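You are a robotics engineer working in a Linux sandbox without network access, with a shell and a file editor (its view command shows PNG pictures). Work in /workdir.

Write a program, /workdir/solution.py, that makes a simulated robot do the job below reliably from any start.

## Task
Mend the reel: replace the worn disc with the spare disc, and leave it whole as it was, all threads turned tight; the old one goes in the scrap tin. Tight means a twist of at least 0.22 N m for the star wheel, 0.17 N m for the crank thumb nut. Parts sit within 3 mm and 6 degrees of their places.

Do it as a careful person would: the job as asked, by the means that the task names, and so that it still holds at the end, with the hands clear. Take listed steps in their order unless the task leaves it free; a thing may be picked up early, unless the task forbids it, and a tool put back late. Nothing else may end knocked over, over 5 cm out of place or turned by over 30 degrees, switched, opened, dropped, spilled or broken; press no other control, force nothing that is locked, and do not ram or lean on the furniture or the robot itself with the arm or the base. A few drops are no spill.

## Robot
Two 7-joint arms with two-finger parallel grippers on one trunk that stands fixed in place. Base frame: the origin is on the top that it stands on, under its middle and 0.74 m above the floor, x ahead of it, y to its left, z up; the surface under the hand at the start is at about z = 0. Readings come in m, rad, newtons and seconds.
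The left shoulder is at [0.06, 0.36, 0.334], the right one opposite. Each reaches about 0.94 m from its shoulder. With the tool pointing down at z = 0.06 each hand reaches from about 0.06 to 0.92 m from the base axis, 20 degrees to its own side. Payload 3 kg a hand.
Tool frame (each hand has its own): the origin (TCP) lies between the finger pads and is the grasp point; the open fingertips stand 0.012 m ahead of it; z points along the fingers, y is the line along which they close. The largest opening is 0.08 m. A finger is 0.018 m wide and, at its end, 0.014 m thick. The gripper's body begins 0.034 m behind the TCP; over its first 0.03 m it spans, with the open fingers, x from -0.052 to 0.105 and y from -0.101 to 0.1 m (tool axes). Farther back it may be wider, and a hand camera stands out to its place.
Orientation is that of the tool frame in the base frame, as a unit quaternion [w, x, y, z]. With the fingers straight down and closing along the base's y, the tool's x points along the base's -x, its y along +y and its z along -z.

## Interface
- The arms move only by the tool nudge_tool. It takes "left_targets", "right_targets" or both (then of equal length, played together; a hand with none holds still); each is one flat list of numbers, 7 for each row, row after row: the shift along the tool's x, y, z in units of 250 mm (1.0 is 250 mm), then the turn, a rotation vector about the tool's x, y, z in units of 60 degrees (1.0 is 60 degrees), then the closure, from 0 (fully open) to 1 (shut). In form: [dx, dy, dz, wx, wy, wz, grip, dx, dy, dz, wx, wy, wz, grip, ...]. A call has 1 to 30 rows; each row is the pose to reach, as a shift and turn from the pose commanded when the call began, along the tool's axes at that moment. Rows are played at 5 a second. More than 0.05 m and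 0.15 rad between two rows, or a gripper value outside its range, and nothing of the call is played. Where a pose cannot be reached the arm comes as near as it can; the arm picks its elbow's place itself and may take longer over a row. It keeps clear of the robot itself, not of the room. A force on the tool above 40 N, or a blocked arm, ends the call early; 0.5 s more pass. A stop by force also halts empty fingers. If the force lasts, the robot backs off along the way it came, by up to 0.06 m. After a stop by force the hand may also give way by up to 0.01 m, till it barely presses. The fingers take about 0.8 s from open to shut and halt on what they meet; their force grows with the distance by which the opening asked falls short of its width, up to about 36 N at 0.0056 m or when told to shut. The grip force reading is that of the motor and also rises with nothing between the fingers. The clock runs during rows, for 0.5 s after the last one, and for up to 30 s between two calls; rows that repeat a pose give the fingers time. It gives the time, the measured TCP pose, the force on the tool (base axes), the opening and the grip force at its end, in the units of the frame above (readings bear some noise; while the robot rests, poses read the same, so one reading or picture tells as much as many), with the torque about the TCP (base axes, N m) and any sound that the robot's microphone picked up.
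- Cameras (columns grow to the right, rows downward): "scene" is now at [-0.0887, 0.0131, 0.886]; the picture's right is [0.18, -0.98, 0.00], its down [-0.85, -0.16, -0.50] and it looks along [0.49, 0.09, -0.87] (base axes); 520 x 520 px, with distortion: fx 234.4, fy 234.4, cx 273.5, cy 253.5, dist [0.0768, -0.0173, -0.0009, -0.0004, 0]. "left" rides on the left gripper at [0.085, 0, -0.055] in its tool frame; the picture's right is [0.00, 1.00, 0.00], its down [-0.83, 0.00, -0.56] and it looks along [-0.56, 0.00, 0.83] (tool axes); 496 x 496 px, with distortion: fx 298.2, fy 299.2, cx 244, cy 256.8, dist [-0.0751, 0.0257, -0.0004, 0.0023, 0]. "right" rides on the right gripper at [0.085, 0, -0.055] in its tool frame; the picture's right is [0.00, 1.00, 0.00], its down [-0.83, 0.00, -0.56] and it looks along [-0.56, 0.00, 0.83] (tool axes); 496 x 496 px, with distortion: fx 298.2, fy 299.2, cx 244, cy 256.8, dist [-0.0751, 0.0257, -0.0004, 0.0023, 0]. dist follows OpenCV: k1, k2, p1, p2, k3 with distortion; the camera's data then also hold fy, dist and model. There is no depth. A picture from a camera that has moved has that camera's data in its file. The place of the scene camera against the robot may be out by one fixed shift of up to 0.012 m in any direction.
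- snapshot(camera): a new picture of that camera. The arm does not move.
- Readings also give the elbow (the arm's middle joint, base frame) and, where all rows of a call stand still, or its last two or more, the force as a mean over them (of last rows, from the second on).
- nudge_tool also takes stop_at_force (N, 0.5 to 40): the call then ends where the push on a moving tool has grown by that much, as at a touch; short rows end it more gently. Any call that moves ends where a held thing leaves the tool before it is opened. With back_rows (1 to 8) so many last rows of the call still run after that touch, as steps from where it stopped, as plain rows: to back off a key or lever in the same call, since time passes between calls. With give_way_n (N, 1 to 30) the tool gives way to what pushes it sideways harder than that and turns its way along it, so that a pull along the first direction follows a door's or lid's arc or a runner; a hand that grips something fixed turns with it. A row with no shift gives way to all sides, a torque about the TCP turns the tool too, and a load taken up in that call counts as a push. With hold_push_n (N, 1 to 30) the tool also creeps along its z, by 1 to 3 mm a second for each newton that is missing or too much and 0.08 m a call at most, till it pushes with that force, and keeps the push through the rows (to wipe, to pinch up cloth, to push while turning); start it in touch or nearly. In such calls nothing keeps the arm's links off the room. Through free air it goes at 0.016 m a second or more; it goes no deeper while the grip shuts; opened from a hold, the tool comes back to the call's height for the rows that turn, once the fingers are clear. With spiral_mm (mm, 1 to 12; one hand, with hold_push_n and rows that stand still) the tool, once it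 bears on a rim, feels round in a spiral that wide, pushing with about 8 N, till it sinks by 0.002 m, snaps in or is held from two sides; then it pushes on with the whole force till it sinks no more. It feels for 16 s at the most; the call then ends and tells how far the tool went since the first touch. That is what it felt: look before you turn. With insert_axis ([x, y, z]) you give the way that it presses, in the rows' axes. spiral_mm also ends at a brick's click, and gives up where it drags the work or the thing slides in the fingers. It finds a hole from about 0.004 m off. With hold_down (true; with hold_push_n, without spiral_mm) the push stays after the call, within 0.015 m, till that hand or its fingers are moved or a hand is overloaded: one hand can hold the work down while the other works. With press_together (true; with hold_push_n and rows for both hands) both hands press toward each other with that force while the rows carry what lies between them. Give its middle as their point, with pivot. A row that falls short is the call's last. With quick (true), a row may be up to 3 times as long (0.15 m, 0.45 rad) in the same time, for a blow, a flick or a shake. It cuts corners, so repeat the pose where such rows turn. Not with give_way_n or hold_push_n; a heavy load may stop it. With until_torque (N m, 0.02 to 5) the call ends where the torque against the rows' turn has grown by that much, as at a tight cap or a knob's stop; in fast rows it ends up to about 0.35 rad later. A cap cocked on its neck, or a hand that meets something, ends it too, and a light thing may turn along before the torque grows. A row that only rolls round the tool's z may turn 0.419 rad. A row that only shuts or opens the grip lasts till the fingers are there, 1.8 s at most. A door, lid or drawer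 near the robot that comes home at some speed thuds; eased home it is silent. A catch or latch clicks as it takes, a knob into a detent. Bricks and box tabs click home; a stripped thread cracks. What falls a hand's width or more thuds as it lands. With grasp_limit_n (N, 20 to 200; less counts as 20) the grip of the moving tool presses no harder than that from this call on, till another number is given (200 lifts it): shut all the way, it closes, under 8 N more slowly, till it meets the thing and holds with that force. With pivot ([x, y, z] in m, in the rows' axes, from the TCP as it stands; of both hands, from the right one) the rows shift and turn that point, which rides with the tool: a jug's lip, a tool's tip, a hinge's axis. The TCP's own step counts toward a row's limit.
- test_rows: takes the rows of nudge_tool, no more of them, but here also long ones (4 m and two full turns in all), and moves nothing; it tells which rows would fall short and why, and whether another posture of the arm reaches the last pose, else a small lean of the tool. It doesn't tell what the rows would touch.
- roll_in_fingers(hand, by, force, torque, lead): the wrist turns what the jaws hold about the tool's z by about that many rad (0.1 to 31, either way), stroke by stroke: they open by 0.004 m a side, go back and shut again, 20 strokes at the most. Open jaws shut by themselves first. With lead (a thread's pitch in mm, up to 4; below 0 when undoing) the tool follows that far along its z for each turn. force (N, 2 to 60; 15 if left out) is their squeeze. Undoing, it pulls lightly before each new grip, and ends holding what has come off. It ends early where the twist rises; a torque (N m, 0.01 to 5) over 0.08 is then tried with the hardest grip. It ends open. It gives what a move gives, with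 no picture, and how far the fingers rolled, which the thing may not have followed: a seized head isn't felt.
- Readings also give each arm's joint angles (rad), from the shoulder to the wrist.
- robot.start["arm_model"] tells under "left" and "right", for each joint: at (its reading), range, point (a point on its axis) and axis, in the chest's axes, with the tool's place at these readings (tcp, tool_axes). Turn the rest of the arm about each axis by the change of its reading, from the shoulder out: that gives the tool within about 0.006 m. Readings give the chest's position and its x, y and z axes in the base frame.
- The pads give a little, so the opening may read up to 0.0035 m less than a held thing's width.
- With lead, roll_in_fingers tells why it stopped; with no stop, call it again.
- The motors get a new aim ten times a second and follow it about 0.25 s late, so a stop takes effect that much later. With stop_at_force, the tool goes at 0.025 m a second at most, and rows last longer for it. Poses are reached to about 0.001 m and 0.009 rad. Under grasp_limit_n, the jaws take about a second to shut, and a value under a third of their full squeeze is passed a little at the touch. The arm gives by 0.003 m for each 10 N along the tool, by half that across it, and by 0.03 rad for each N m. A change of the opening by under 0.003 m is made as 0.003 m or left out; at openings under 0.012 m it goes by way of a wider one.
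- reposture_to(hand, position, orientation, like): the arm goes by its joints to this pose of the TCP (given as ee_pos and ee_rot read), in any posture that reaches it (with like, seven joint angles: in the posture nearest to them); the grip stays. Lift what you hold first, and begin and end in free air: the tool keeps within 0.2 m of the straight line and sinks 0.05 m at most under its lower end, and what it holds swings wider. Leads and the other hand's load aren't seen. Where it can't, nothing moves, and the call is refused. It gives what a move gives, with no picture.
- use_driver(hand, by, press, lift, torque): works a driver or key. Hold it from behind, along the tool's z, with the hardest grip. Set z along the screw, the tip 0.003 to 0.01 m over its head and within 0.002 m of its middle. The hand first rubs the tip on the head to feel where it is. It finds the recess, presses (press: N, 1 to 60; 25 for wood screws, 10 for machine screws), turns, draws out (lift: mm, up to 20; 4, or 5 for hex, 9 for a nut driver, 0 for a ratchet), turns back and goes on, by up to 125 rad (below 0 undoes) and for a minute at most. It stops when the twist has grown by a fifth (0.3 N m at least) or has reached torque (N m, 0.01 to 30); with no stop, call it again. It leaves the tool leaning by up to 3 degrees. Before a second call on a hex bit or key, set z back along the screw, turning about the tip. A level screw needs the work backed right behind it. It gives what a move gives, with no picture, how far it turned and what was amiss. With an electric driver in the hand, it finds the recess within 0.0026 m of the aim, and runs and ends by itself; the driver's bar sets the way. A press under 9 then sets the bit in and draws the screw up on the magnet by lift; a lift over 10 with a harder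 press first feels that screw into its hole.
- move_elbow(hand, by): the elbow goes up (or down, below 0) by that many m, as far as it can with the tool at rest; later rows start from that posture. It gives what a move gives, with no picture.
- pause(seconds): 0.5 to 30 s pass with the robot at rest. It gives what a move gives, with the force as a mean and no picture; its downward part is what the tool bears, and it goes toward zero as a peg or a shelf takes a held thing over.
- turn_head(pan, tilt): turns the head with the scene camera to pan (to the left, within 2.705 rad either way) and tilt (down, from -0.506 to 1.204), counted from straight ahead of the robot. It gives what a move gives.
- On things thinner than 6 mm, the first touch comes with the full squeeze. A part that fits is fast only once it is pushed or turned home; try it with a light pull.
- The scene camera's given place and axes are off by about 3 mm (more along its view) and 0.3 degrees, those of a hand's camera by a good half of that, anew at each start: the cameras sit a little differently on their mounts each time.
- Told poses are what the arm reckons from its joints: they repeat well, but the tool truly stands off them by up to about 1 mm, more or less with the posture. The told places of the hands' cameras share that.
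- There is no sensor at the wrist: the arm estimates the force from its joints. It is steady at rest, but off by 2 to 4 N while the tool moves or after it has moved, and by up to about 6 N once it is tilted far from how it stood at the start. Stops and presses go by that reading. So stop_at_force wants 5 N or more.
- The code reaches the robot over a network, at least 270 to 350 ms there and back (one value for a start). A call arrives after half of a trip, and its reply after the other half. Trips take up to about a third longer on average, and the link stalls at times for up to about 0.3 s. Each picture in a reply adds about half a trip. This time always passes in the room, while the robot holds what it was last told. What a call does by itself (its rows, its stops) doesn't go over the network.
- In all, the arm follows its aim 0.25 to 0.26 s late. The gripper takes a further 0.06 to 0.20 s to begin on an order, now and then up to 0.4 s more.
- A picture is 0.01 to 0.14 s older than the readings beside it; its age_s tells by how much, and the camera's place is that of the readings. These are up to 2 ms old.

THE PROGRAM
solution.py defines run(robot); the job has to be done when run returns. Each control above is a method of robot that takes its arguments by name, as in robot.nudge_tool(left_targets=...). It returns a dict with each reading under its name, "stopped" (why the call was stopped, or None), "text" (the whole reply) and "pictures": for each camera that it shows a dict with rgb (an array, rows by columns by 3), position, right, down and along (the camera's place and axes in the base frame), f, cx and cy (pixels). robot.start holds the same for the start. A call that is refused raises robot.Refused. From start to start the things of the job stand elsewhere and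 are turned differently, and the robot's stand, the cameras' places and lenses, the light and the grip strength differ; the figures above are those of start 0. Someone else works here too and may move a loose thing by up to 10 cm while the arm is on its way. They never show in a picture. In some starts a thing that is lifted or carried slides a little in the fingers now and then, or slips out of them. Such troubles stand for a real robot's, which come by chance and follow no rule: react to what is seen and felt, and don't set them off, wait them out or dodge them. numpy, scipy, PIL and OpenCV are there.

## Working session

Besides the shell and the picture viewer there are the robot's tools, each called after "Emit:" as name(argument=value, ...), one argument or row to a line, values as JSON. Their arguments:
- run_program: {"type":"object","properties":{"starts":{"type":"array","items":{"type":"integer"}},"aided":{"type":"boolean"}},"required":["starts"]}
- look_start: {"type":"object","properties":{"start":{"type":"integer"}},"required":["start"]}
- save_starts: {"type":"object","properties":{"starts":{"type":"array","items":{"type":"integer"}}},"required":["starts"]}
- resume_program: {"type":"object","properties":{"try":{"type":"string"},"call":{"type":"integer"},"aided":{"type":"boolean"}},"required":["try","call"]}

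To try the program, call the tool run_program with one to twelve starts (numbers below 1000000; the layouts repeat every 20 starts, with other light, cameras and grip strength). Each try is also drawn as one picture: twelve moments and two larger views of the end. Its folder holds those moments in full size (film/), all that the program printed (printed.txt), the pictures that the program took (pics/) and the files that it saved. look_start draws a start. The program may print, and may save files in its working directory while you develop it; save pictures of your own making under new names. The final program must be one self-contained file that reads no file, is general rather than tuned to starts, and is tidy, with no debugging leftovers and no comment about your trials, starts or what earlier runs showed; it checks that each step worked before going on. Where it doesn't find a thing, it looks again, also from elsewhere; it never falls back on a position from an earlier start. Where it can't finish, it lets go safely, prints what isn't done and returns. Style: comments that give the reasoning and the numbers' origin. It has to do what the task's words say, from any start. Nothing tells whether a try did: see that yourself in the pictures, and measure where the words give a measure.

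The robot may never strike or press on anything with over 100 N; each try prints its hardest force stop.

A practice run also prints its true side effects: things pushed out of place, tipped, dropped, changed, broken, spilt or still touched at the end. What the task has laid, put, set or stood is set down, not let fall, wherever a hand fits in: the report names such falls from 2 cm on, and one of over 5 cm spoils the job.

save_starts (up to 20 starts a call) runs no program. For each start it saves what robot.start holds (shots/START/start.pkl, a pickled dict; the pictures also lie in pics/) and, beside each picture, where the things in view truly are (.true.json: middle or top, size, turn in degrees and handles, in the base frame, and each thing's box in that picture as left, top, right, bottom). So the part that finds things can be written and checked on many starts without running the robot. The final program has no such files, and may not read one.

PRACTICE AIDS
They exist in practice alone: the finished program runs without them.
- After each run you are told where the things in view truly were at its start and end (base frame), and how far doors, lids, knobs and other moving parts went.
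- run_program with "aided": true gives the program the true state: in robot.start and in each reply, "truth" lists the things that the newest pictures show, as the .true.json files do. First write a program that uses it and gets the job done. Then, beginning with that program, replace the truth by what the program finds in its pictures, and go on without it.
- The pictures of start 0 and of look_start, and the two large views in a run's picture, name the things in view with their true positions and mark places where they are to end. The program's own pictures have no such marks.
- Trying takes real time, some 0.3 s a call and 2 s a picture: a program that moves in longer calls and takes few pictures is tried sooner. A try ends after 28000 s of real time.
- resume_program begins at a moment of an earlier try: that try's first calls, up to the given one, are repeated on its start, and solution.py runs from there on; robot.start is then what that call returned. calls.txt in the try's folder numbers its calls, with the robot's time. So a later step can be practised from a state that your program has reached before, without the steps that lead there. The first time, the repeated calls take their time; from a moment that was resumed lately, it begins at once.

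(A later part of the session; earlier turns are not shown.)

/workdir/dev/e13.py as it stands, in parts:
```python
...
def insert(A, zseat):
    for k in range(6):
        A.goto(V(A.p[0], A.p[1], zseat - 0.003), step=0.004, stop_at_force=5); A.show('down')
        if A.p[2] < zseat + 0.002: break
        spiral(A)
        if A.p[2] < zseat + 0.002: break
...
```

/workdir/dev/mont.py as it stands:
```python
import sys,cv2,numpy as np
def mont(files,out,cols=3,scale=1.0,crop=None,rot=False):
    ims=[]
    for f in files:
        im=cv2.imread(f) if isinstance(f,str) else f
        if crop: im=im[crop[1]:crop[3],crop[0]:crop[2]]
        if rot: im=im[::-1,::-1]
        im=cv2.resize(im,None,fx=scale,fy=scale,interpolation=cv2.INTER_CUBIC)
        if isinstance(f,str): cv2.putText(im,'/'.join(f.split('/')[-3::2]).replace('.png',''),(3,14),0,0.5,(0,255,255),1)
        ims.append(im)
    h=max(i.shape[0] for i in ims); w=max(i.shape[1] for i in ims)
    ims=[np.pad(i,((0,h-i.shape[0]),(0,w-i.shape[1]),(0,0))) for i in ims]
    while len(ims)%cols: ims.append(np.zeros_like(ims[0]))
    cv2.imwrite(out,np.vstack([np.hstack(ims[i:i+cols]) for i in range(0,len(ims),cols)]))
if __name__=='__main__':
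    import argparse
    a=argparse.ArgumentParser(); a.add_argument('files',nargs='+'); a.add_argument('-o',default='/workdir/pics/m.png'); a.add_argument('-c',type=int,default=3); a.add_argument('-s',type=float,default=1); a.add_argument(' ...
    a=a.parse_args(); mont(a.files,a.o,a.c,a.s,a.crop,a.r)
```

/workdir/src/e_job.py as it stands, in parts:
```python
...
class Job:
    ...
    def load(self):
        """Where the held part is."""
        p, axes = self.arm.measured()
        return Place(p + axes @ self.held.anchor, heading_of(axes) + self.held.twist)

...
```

```bash
cd /workdir && cat > dev/ds.py <<'EOF'
"""dataset loader"""
import pickle,glob,json,cv2,numpy as np,os
def picture(f):
    f=f.replace('.png','').replace('.json','')
    d=json.load(open(f+'.json')); d['rgb']=cv2.imread(f+'.png')[...,::-1].copy(); d['file']=f; return d
def queries(d):
    fs=[f for f in sorted(glob.glob(d+'/pics/*.png'),key=lambda f:int(os.path.basename(f).split('_')[0])) if not os.path.basename(f).startswith('000')]
    qs=pickle.load(open(d+'/dev.pkl','rb'))['queries']
    for q in qs: q['file']=fs[q['snap']-1]
    return qs
EOF
python3 -c "
import sys; sys.path.insert(0,'dev')
from ds import *
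for i,q in enumerate(queries('data/029_start18')):
    print(i,q['file'].split('/')[-1],q['kind'],q['thing'],q['reach'],q['turn'],'held' if q['held'] else '', q['hand'] and np.round(q['hand'][0],3), q['true'] and np.round(q['true'][0],3))
"; cat data/029_start18/pics/005_right.json
```

```text
0 002_scene.png scene reel None None  None [0.302 0.05  0.   ]
1 005_right.png any reel None None  [0.301 0.09  0.387] [0.302 0.05  0.   ]
2 005_right.png leaflet leaflet None None  [0.301 0.09  0.387] [0.577 0.157 0.   ]
3 009_right.png any scrap tin None None  [ 0.322 -0.016  0.387] [0.172 0.004 0.   ]
4 012_right.png any spare disc None None  [ 0.322 -0.016  0.387] [ 0.313 -0.058  0.   ]
5 017_right.png near reel 0.008 4  [0.302 0.049 0.235] [0.302 0.05  0.   ]
6 023_right.png near reel 0.008 4  [0.302 0.05  0.235] [0.302 0.05  0.   ]
7 029_right.png near reel 0.008 4  [0.302 0.05  0.235] [0.302 0.05  0.   ]
8 167_right.png near thumb nut 0.006 10 held [0.302 0.05  0.205] [0.302 0.05  0.19 ]
9 176_right.png near thumb nut 0.012 15  [ 0.48  -0.121  0.065] [ 0.48 -0.12  0.  ]
10 187_right.png near crank 0.006 10 held [0.302 0.05  0.204] [0.302 0.05  0.19 ]
11 196_right.png near crank 0.012 15  [ 0.48  -0.24   0.064] [ 0.48 -0.24  0.  ]
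12 202_right.png near star wheel 0.002 36  [0.302 0.054 0.22 ] [0.302 0.05  0.149]
13 258_right.png near star wheel 0.006 10 held [0.302 0.046 0.204] [0.302 0.05  0.19 ]
14 266_right.png near star wheel 0.012 15  [ 0.484 -0.319  0.064] [ 0.48  -0.319  0.   ]
15 277_right.png near sleeve 0.006 10 held [0.302 0.051 0.206] [0.302 0.05  0.19 ]
16 286_right.png near sleeve 0.012 15  [ 0.54  -0.14   0.065] [ 0.54 -0.14  0.  ]
17 298_right.png near cover 0.006 10 held [0.303 0.052 0.24 ] [0.302 0.05  0.222]
18 307_right.png near cover 0.012 15  [ 0.381 -0.322  0.068] [ 0.38  -0.319  0.   ]
19 319_right.png near pressure plate 0.006 10 held [0.303 0.054 0.229] [0.301 0.05  0.213]
20 327_right.png near pressure plate 0.012 15  [ 0.36  -0.218  0.067] [ 0.359 -0.222  0.   ]
21 338_right.png near worn disc 0.006 10 held [0.303 0.052 0.206] [0.302 0.049 0.19 ]
22 346_right.png near worn disc 0.012 15  [ 0.581 -0.322  0.066] [ 0.58  -0.319  0.   ]
23 351_right.png near worn disc 0.012 15  [ 0.581 -0.319  0.34 ] [ 0.58  -0.319  0.   ]
24 354_right.png near worn disc 0.008 15  [ 0.581 -0.319  0.067] [ 0.58  -0.319  0.   ]
25 357_right.png near worn disc 0.004 15  [ 0.581 -0.319  0.017] [ 0.58  -0.319  0.   ]
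26 359_right.png near worn disc 0.006 10 held [ 0.581 -0.319  0.017] [ 0.58  -0.319  0.   ]
27 368_right.png near worn disc 0.012 15  [ 0.581 -0.32   0.067] [ 0.58 -0.32  0.  ]
28 374_right.png near worn disc 0.012 15  [ 0.582 -0.321  0.34 ] [ 0.58 -0.32  0.  ]
29 376_right.png near worn disc 0.008 15  [ 0.582 -0.321  0.066] [ 0.58 -0.32  0.  ]
30 379_right.png near worn disc 0.004 15  [ 0.581 -0.321  0.016] [ 0.58 -0.32  0.  ]
31 381_right.png near worn disc 0.006 10 held [ 0.581 -0.321  0.017] [ 0.579 -0.319  0.   ]
32 386_right.png near scrap tin 0.012 15 held [0.165 0.001 0.34 ] [0.172 0.004 0.   ]
33 388_right.png near scrap tin 0.012 15 held [0.166 0.001 0.118] [0.172 0.004 0.   ]
34 390_right.png near scrap tin 0.004 15 held [0.166 0.001 0.079] [0.172 0.004 0.   ]
35 394_right.png near scrap tin 0.012 15  [0.166 0.001 0.078] [0.172 0.004 0.   ]
36 395_right.png near worn disc 0.03 15  [0.166 0.001 0.078] [0.163 0.    0.004]
37 401_right.png near spare disc 0.012 15  [ 0.314 -0.06   0.28 ] [ 0.313 -0.058  0.   ]
38 403_right.png near spare disc 0.008 15  [ 0.314 -0.06   0.066] [ 0.313 -0.058  0.   ]
39 406_right.png near spare disc 0.004 15  [ 0.314 -0.059  0.016] [ 0.313 -0.058  0.   ]
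40 408_right.png near spare disc 0.006 10 held [ 0.314 -0.059  0.016] [ 0.313 -0.058  0.   ]
41 414_right.png near spare disc 0.006 10 held [0.303 0.052 0.206] [0.302 0.05  0.19 ]
42 418_right.png near spare disc 0.003 15  [0.303 0.052 0.22 ] [0.302 0.05  0.096]
43 424_right.png near pressure plate 0.012 15  [ 0.36 -0.22  0.34] [ 0.359 -0.222  0.   ]
44 426_right.png near pressure plate 0.008 15  [ 0.359 -0.22   0.067] [ 0.359 -0.222  0.   ]
45 429_right.png near pressure plate 0.004 15  [ 0.36  -0.22   0.017] [ 0.359 -0.222  0.   ]
46 431_right.png near pressure plate 0.006 10 held [ 0.36  -0.22   0.017] [ 0.359 -0.222  0.   ]
47 437_right.png near pressure plate 0.006 10 held [0.303 0.053 0.207] [0.302 0.051 0.191]
48 441_right.png near pressure plate 0.003 15  [0.302 0.053 0.22 ] [0.302 0.05  0.105]
49 446_right.png near cover 0.012 15  [ 0.38  -0.317  0.34 ] [ 0.38  -0.319  0.   ]
50 449_right.png near cover 0.008 15  [ 0.38  -0.317  0.067] [ 0.38  -0.319  0.   ]
51 452_right.png near cover 0.004 15  [ 0.38  -0.317  0.018] [ 0.38  -0.319  0.   ]
52 454_right.png near cover 0.006 10 held [ 0.38  -0.317  0.018] [ 0.38  -0.319  0.   ]
53 460_right.png near cover 0.006 10 held [0.303 0.052 0.208] [0.302 0.05  0.19 ]
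54 464_right.png near cover 0.003 15  [0.303 0.052 0.22 ] [0.302 0.051 0.097]
55 469_right.png near sleeve 0.012 15  [ 0.54 -0.14  0.34] [ 0.54 -0.14  0.  ]
56 471_right.png near sleeve 0.008 15  [ 0.54  -0.141  0.065] [ 0.54 -0.14  0.  ]
57 475_right.png near sleeve 0.004 15  [ 0.54  -0.14   0.015] [ 0.54 -0.14  0.  ]
58 477_right.png near sleeve 0.006 10 held [ 0.54  -0.14   0.015] [ 0.54 -0.14  0.  ]
59 483_right.png near sleeve 0.006 10 held [0.302 0.051 0.205] [0.302 0.051 0.19 ]
60 487_right.png near sleeve 0.003 15  [0.302 0.05  0.22 ] [0.303 0.05  0.133]
61 492_right.png near star wheel 0.012 15  [ 0.485 -0.318  0.34 ] [ 0.48  -0.319  0.   ]
62 494_right.png near star wheel 0.008 15  [ 0.483 -0.319  0.064] [ 0.48  -0.319  0.   ]
63 497_right.png near star wheel 0.004 15  [ 0.484 -0.319  0.014] [ 0.48  -0.319  0.   ]
64 499_right.png near star wheel 0.006 10 held [ 0.484 -0.319  0.014] [ 0.48  -0.319  0.   ]
65 506_right.png near star wheel 0.006 10 held [0.304 0.046 0.204] [0.302 0.05  0.19 ]
66 587_right.png near star wheel 0.003 15  [0.302 0.047 0.221] [0.302 0.05  0.149]
67 592_right.png near crank 0.012 15  [ 0.481 -0.24   0.34 ] [ 0.48 -0.24  0.  ]
68 594_right.png near crank 0.008 15  [ 0.48  -0.24   0.064] [ 0.48 -0.24  0.  ]
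69 597_right.png near crank 0.004 15  [ 0.481 -0.24   0.013] [ 0.48 -0.24  0.  ]
70 599_right.png near crank 0.006 10 held [ 0.481 -0.24   0.014] [ 0.48 -0.24  0.  ]
71 605_right.png near crank 0.006 10 held [0.302 0.049 0.204] [0.302 0.048 0.19 ]
72 609_right.png near crank 0.003 15  [0.302 0.05  0.22 ] [0.302 0.05  0.161]
73 614_right.png near thumb nut 0.012 15  [ 0.48 -0.12  0.34] [ 0.48 -0.12  0.  ]
74 616_right.png near thumb nut 0.008 15  [ 0.48  -0.12   0.065] [ 0.48 -0.12  0.  ]
75 620_right.png near thumb nut 0.004 15  [ 0.48  -0.12   0.015] [ 0.48 -0.12  0.  ]
76 622_right.png near thumb nut 0.006 10 held [ 0.48  -0.12   0.015] [ 0.479 -0.12   0.   ]
77 628_right.png near thumb nut 0.006 10 held [0.302 0.05  0.206] [0.301 0.05  0.19 ]
78 779_right.png near thumb nut 0.003 15  [0.302 0.05  0.22 ] [0.302 0.05  0.169]
{"position": [0.3005, 0.0502, 0.4806], "right": [-1.0, -0.0016, -0.0002], "down": [-0.0016, 1.0, 0.0072], "along": [0.0001, 0.0072, -1.0], "f": 298.2, "cx": 244.0, "cy": 256.8, "fy": 299.2, "dist": [-0.0751, 0.0257, -0.0004, 0.0023, 0], "model": "radial", "age_s": 0.021}
```

```bash
cd /workdir && P=data/029_start18/pics; python3 dev/mont.py $P/002_scene.png $P/005_right.png $P/009_right.png $P/017_right.png $P/023_right.png $P/029_right.png $P/167_right.png $P/176_right.png $P/187_right.png $P/196_right.png $P/202_right.png $P/258_right.png -c 4 -o pics/m1.png;  python3 dev/mont.py $P/{266,277,286,298,307,319,327,338,346,351,357,359}_right.png -c 4 -o pics/m2.png
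```

```text
(no output)
```

View /workdir/pics/m1.png

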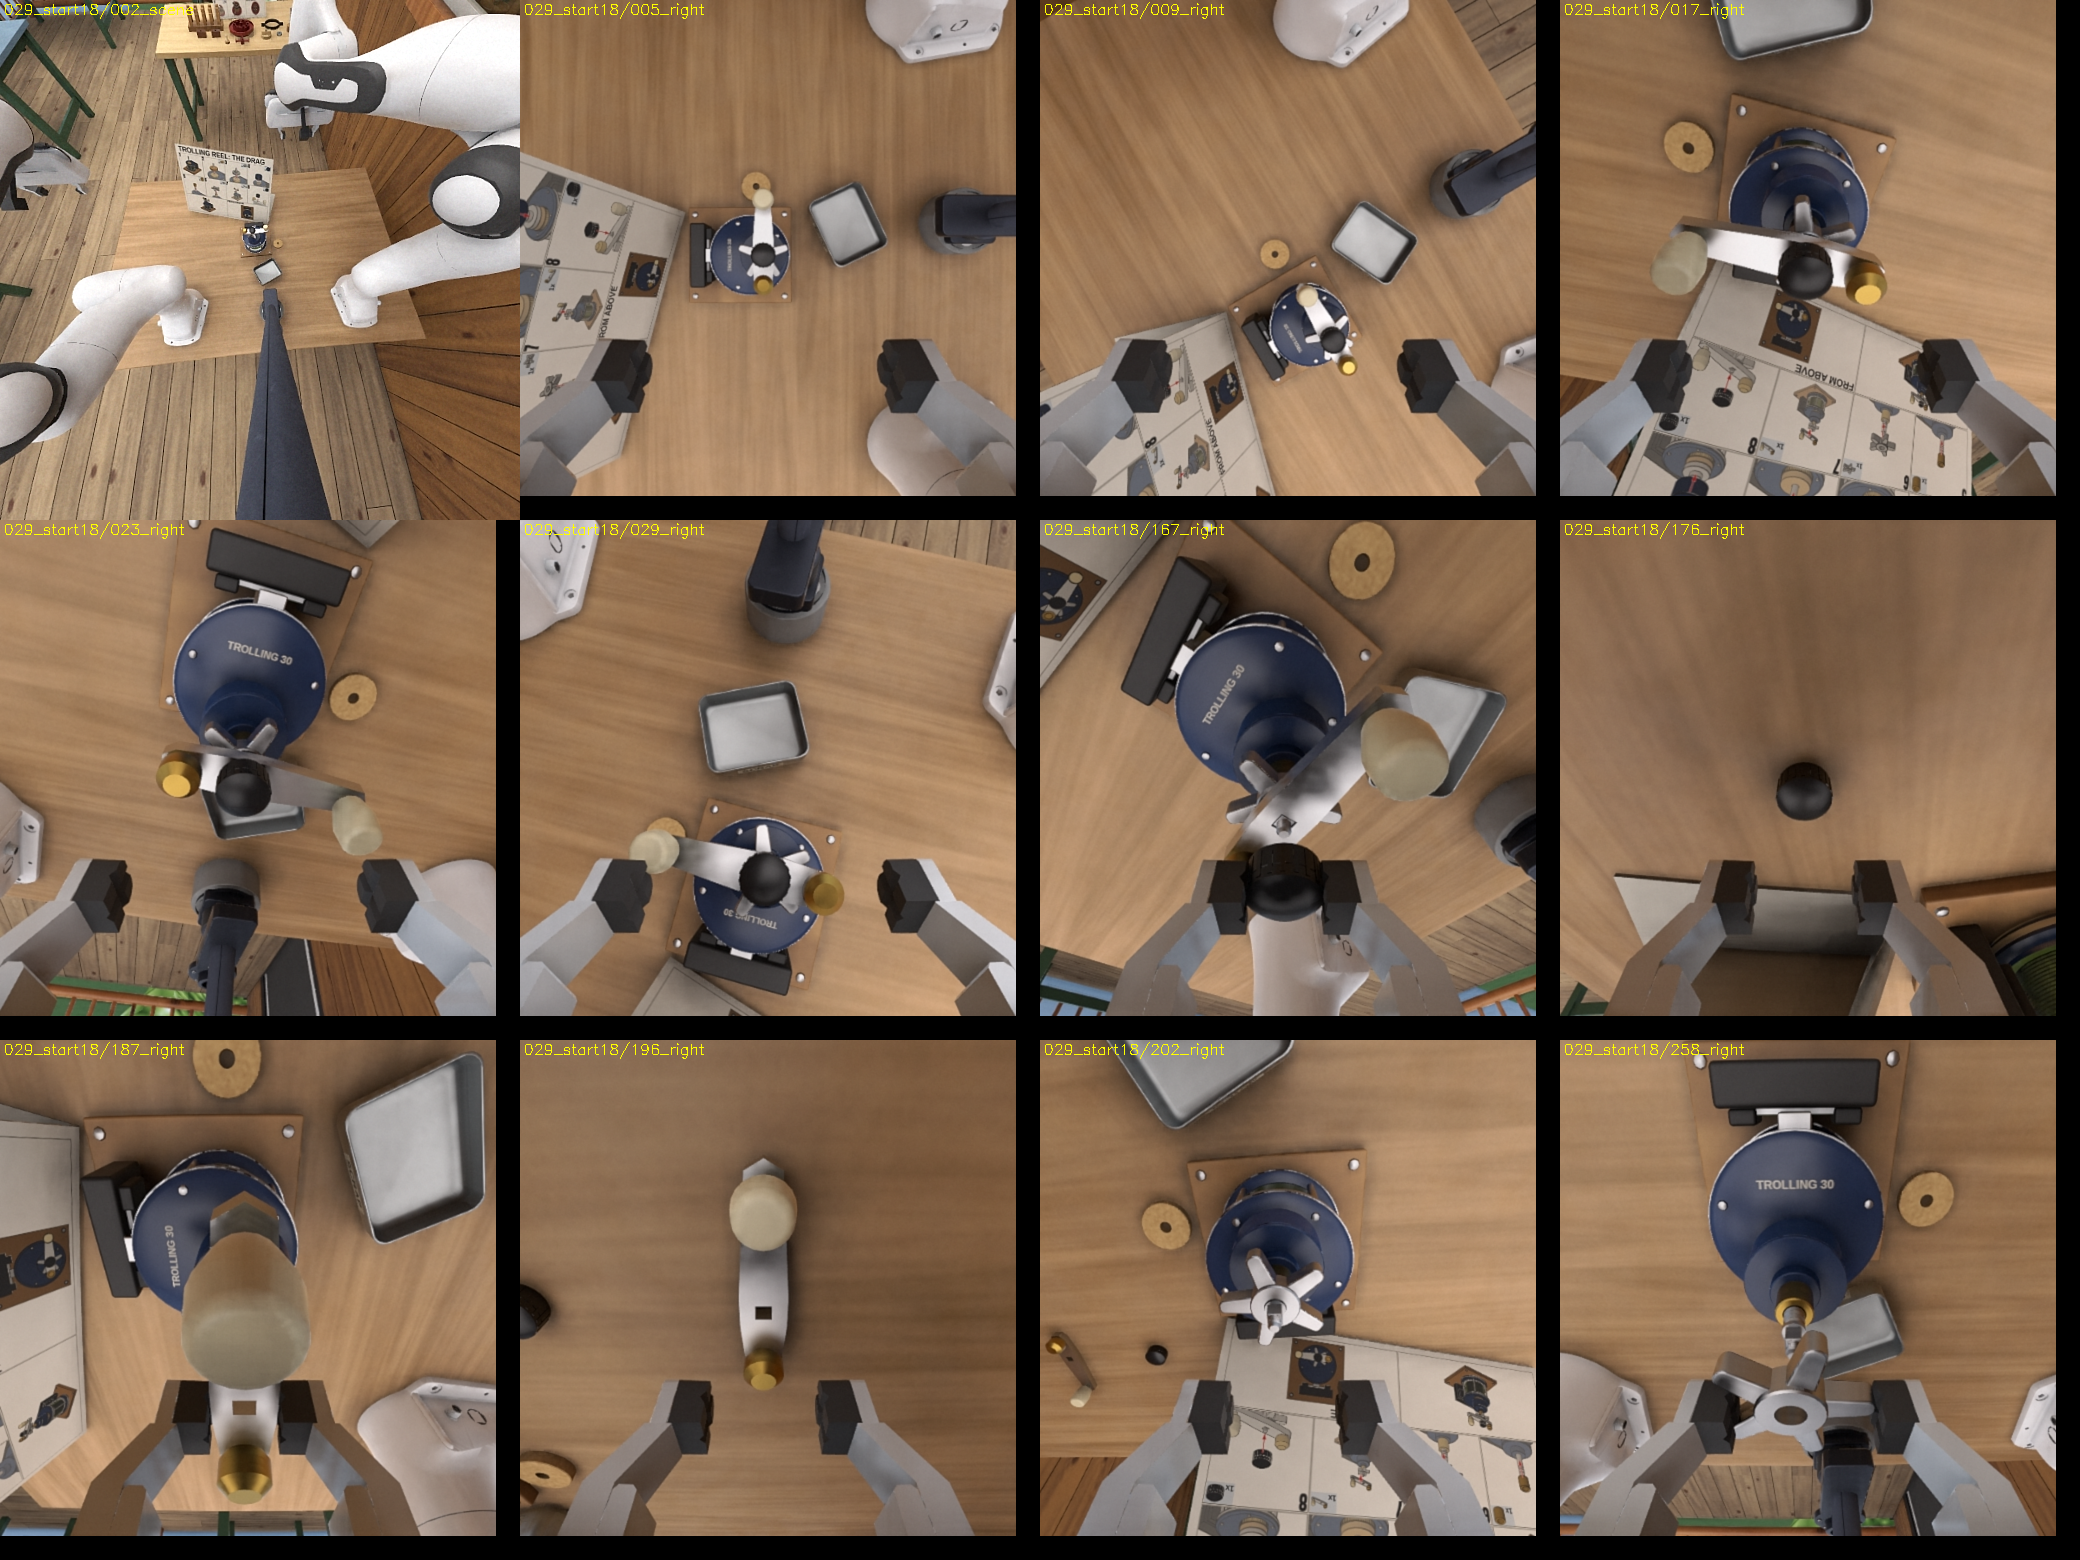

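View /workdir/pics/m2.png

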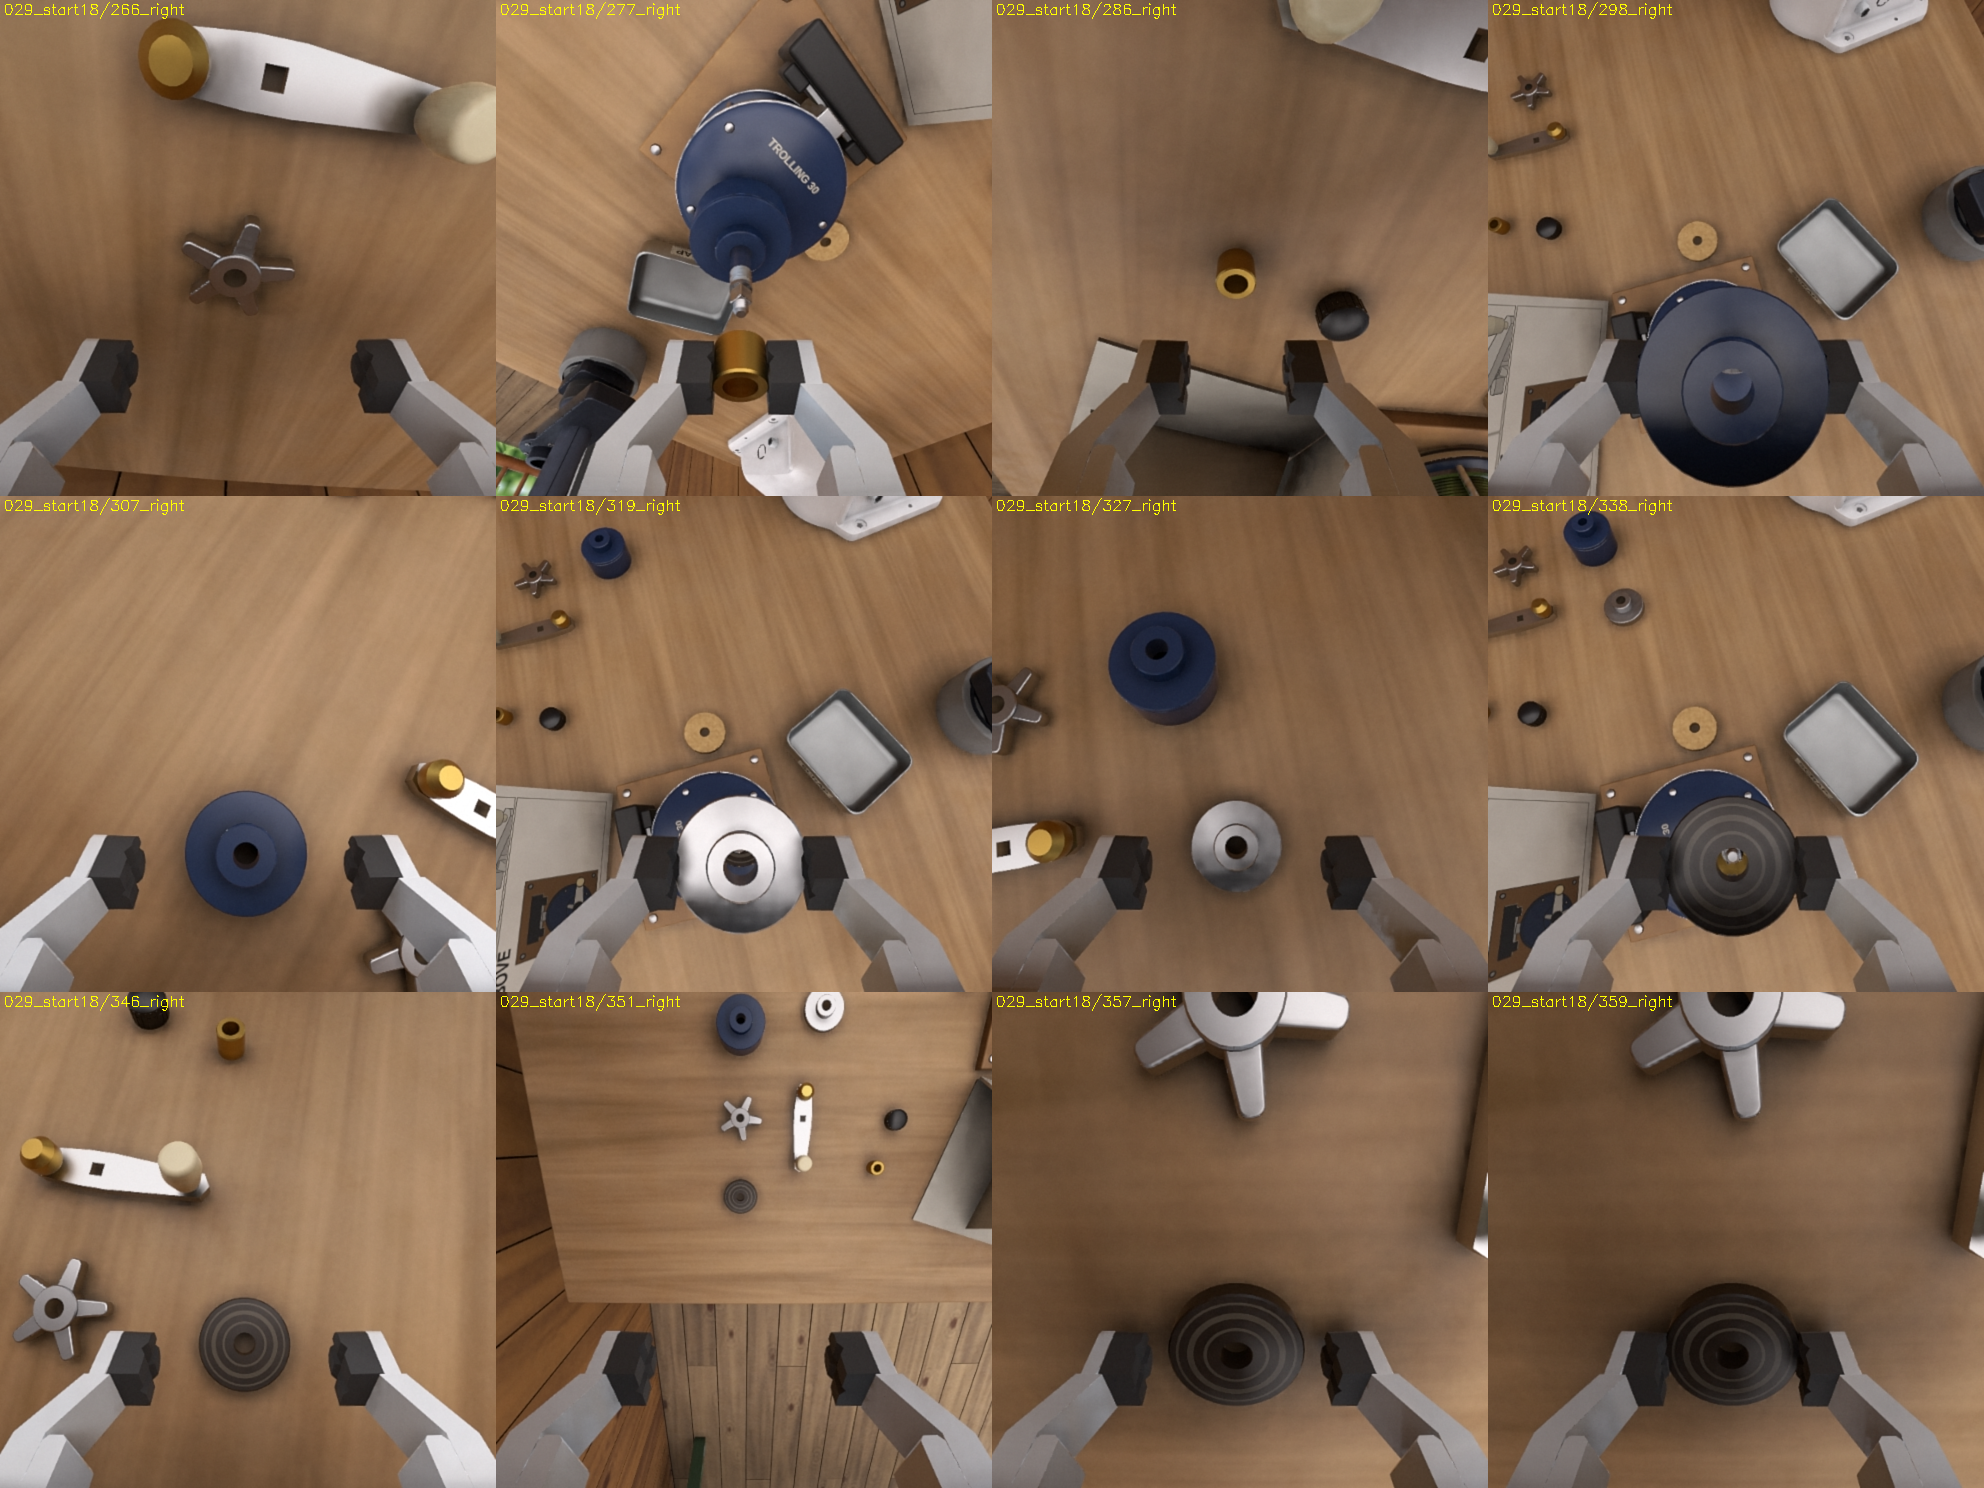

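```bash
cd /workdir && P=data/029_start18/pics; python3 dev/mont.py $P/{368,386,390,395,403,408,414,418,441,464,487,587,597,609,620,779}_right.png -c 4 -o pics/m1.png; python3 - <<'EOF'
import sys; sys.path.insert(0,'dev')
from mont import mont
import glob
fs=[sorted(glob.glob(f'shots/{i}/pics/*scene.png'))[0] for i in range(20)]
mont(fs,'pics/m2.png',5,0.8)
EOF
```

```text
(no output)
```

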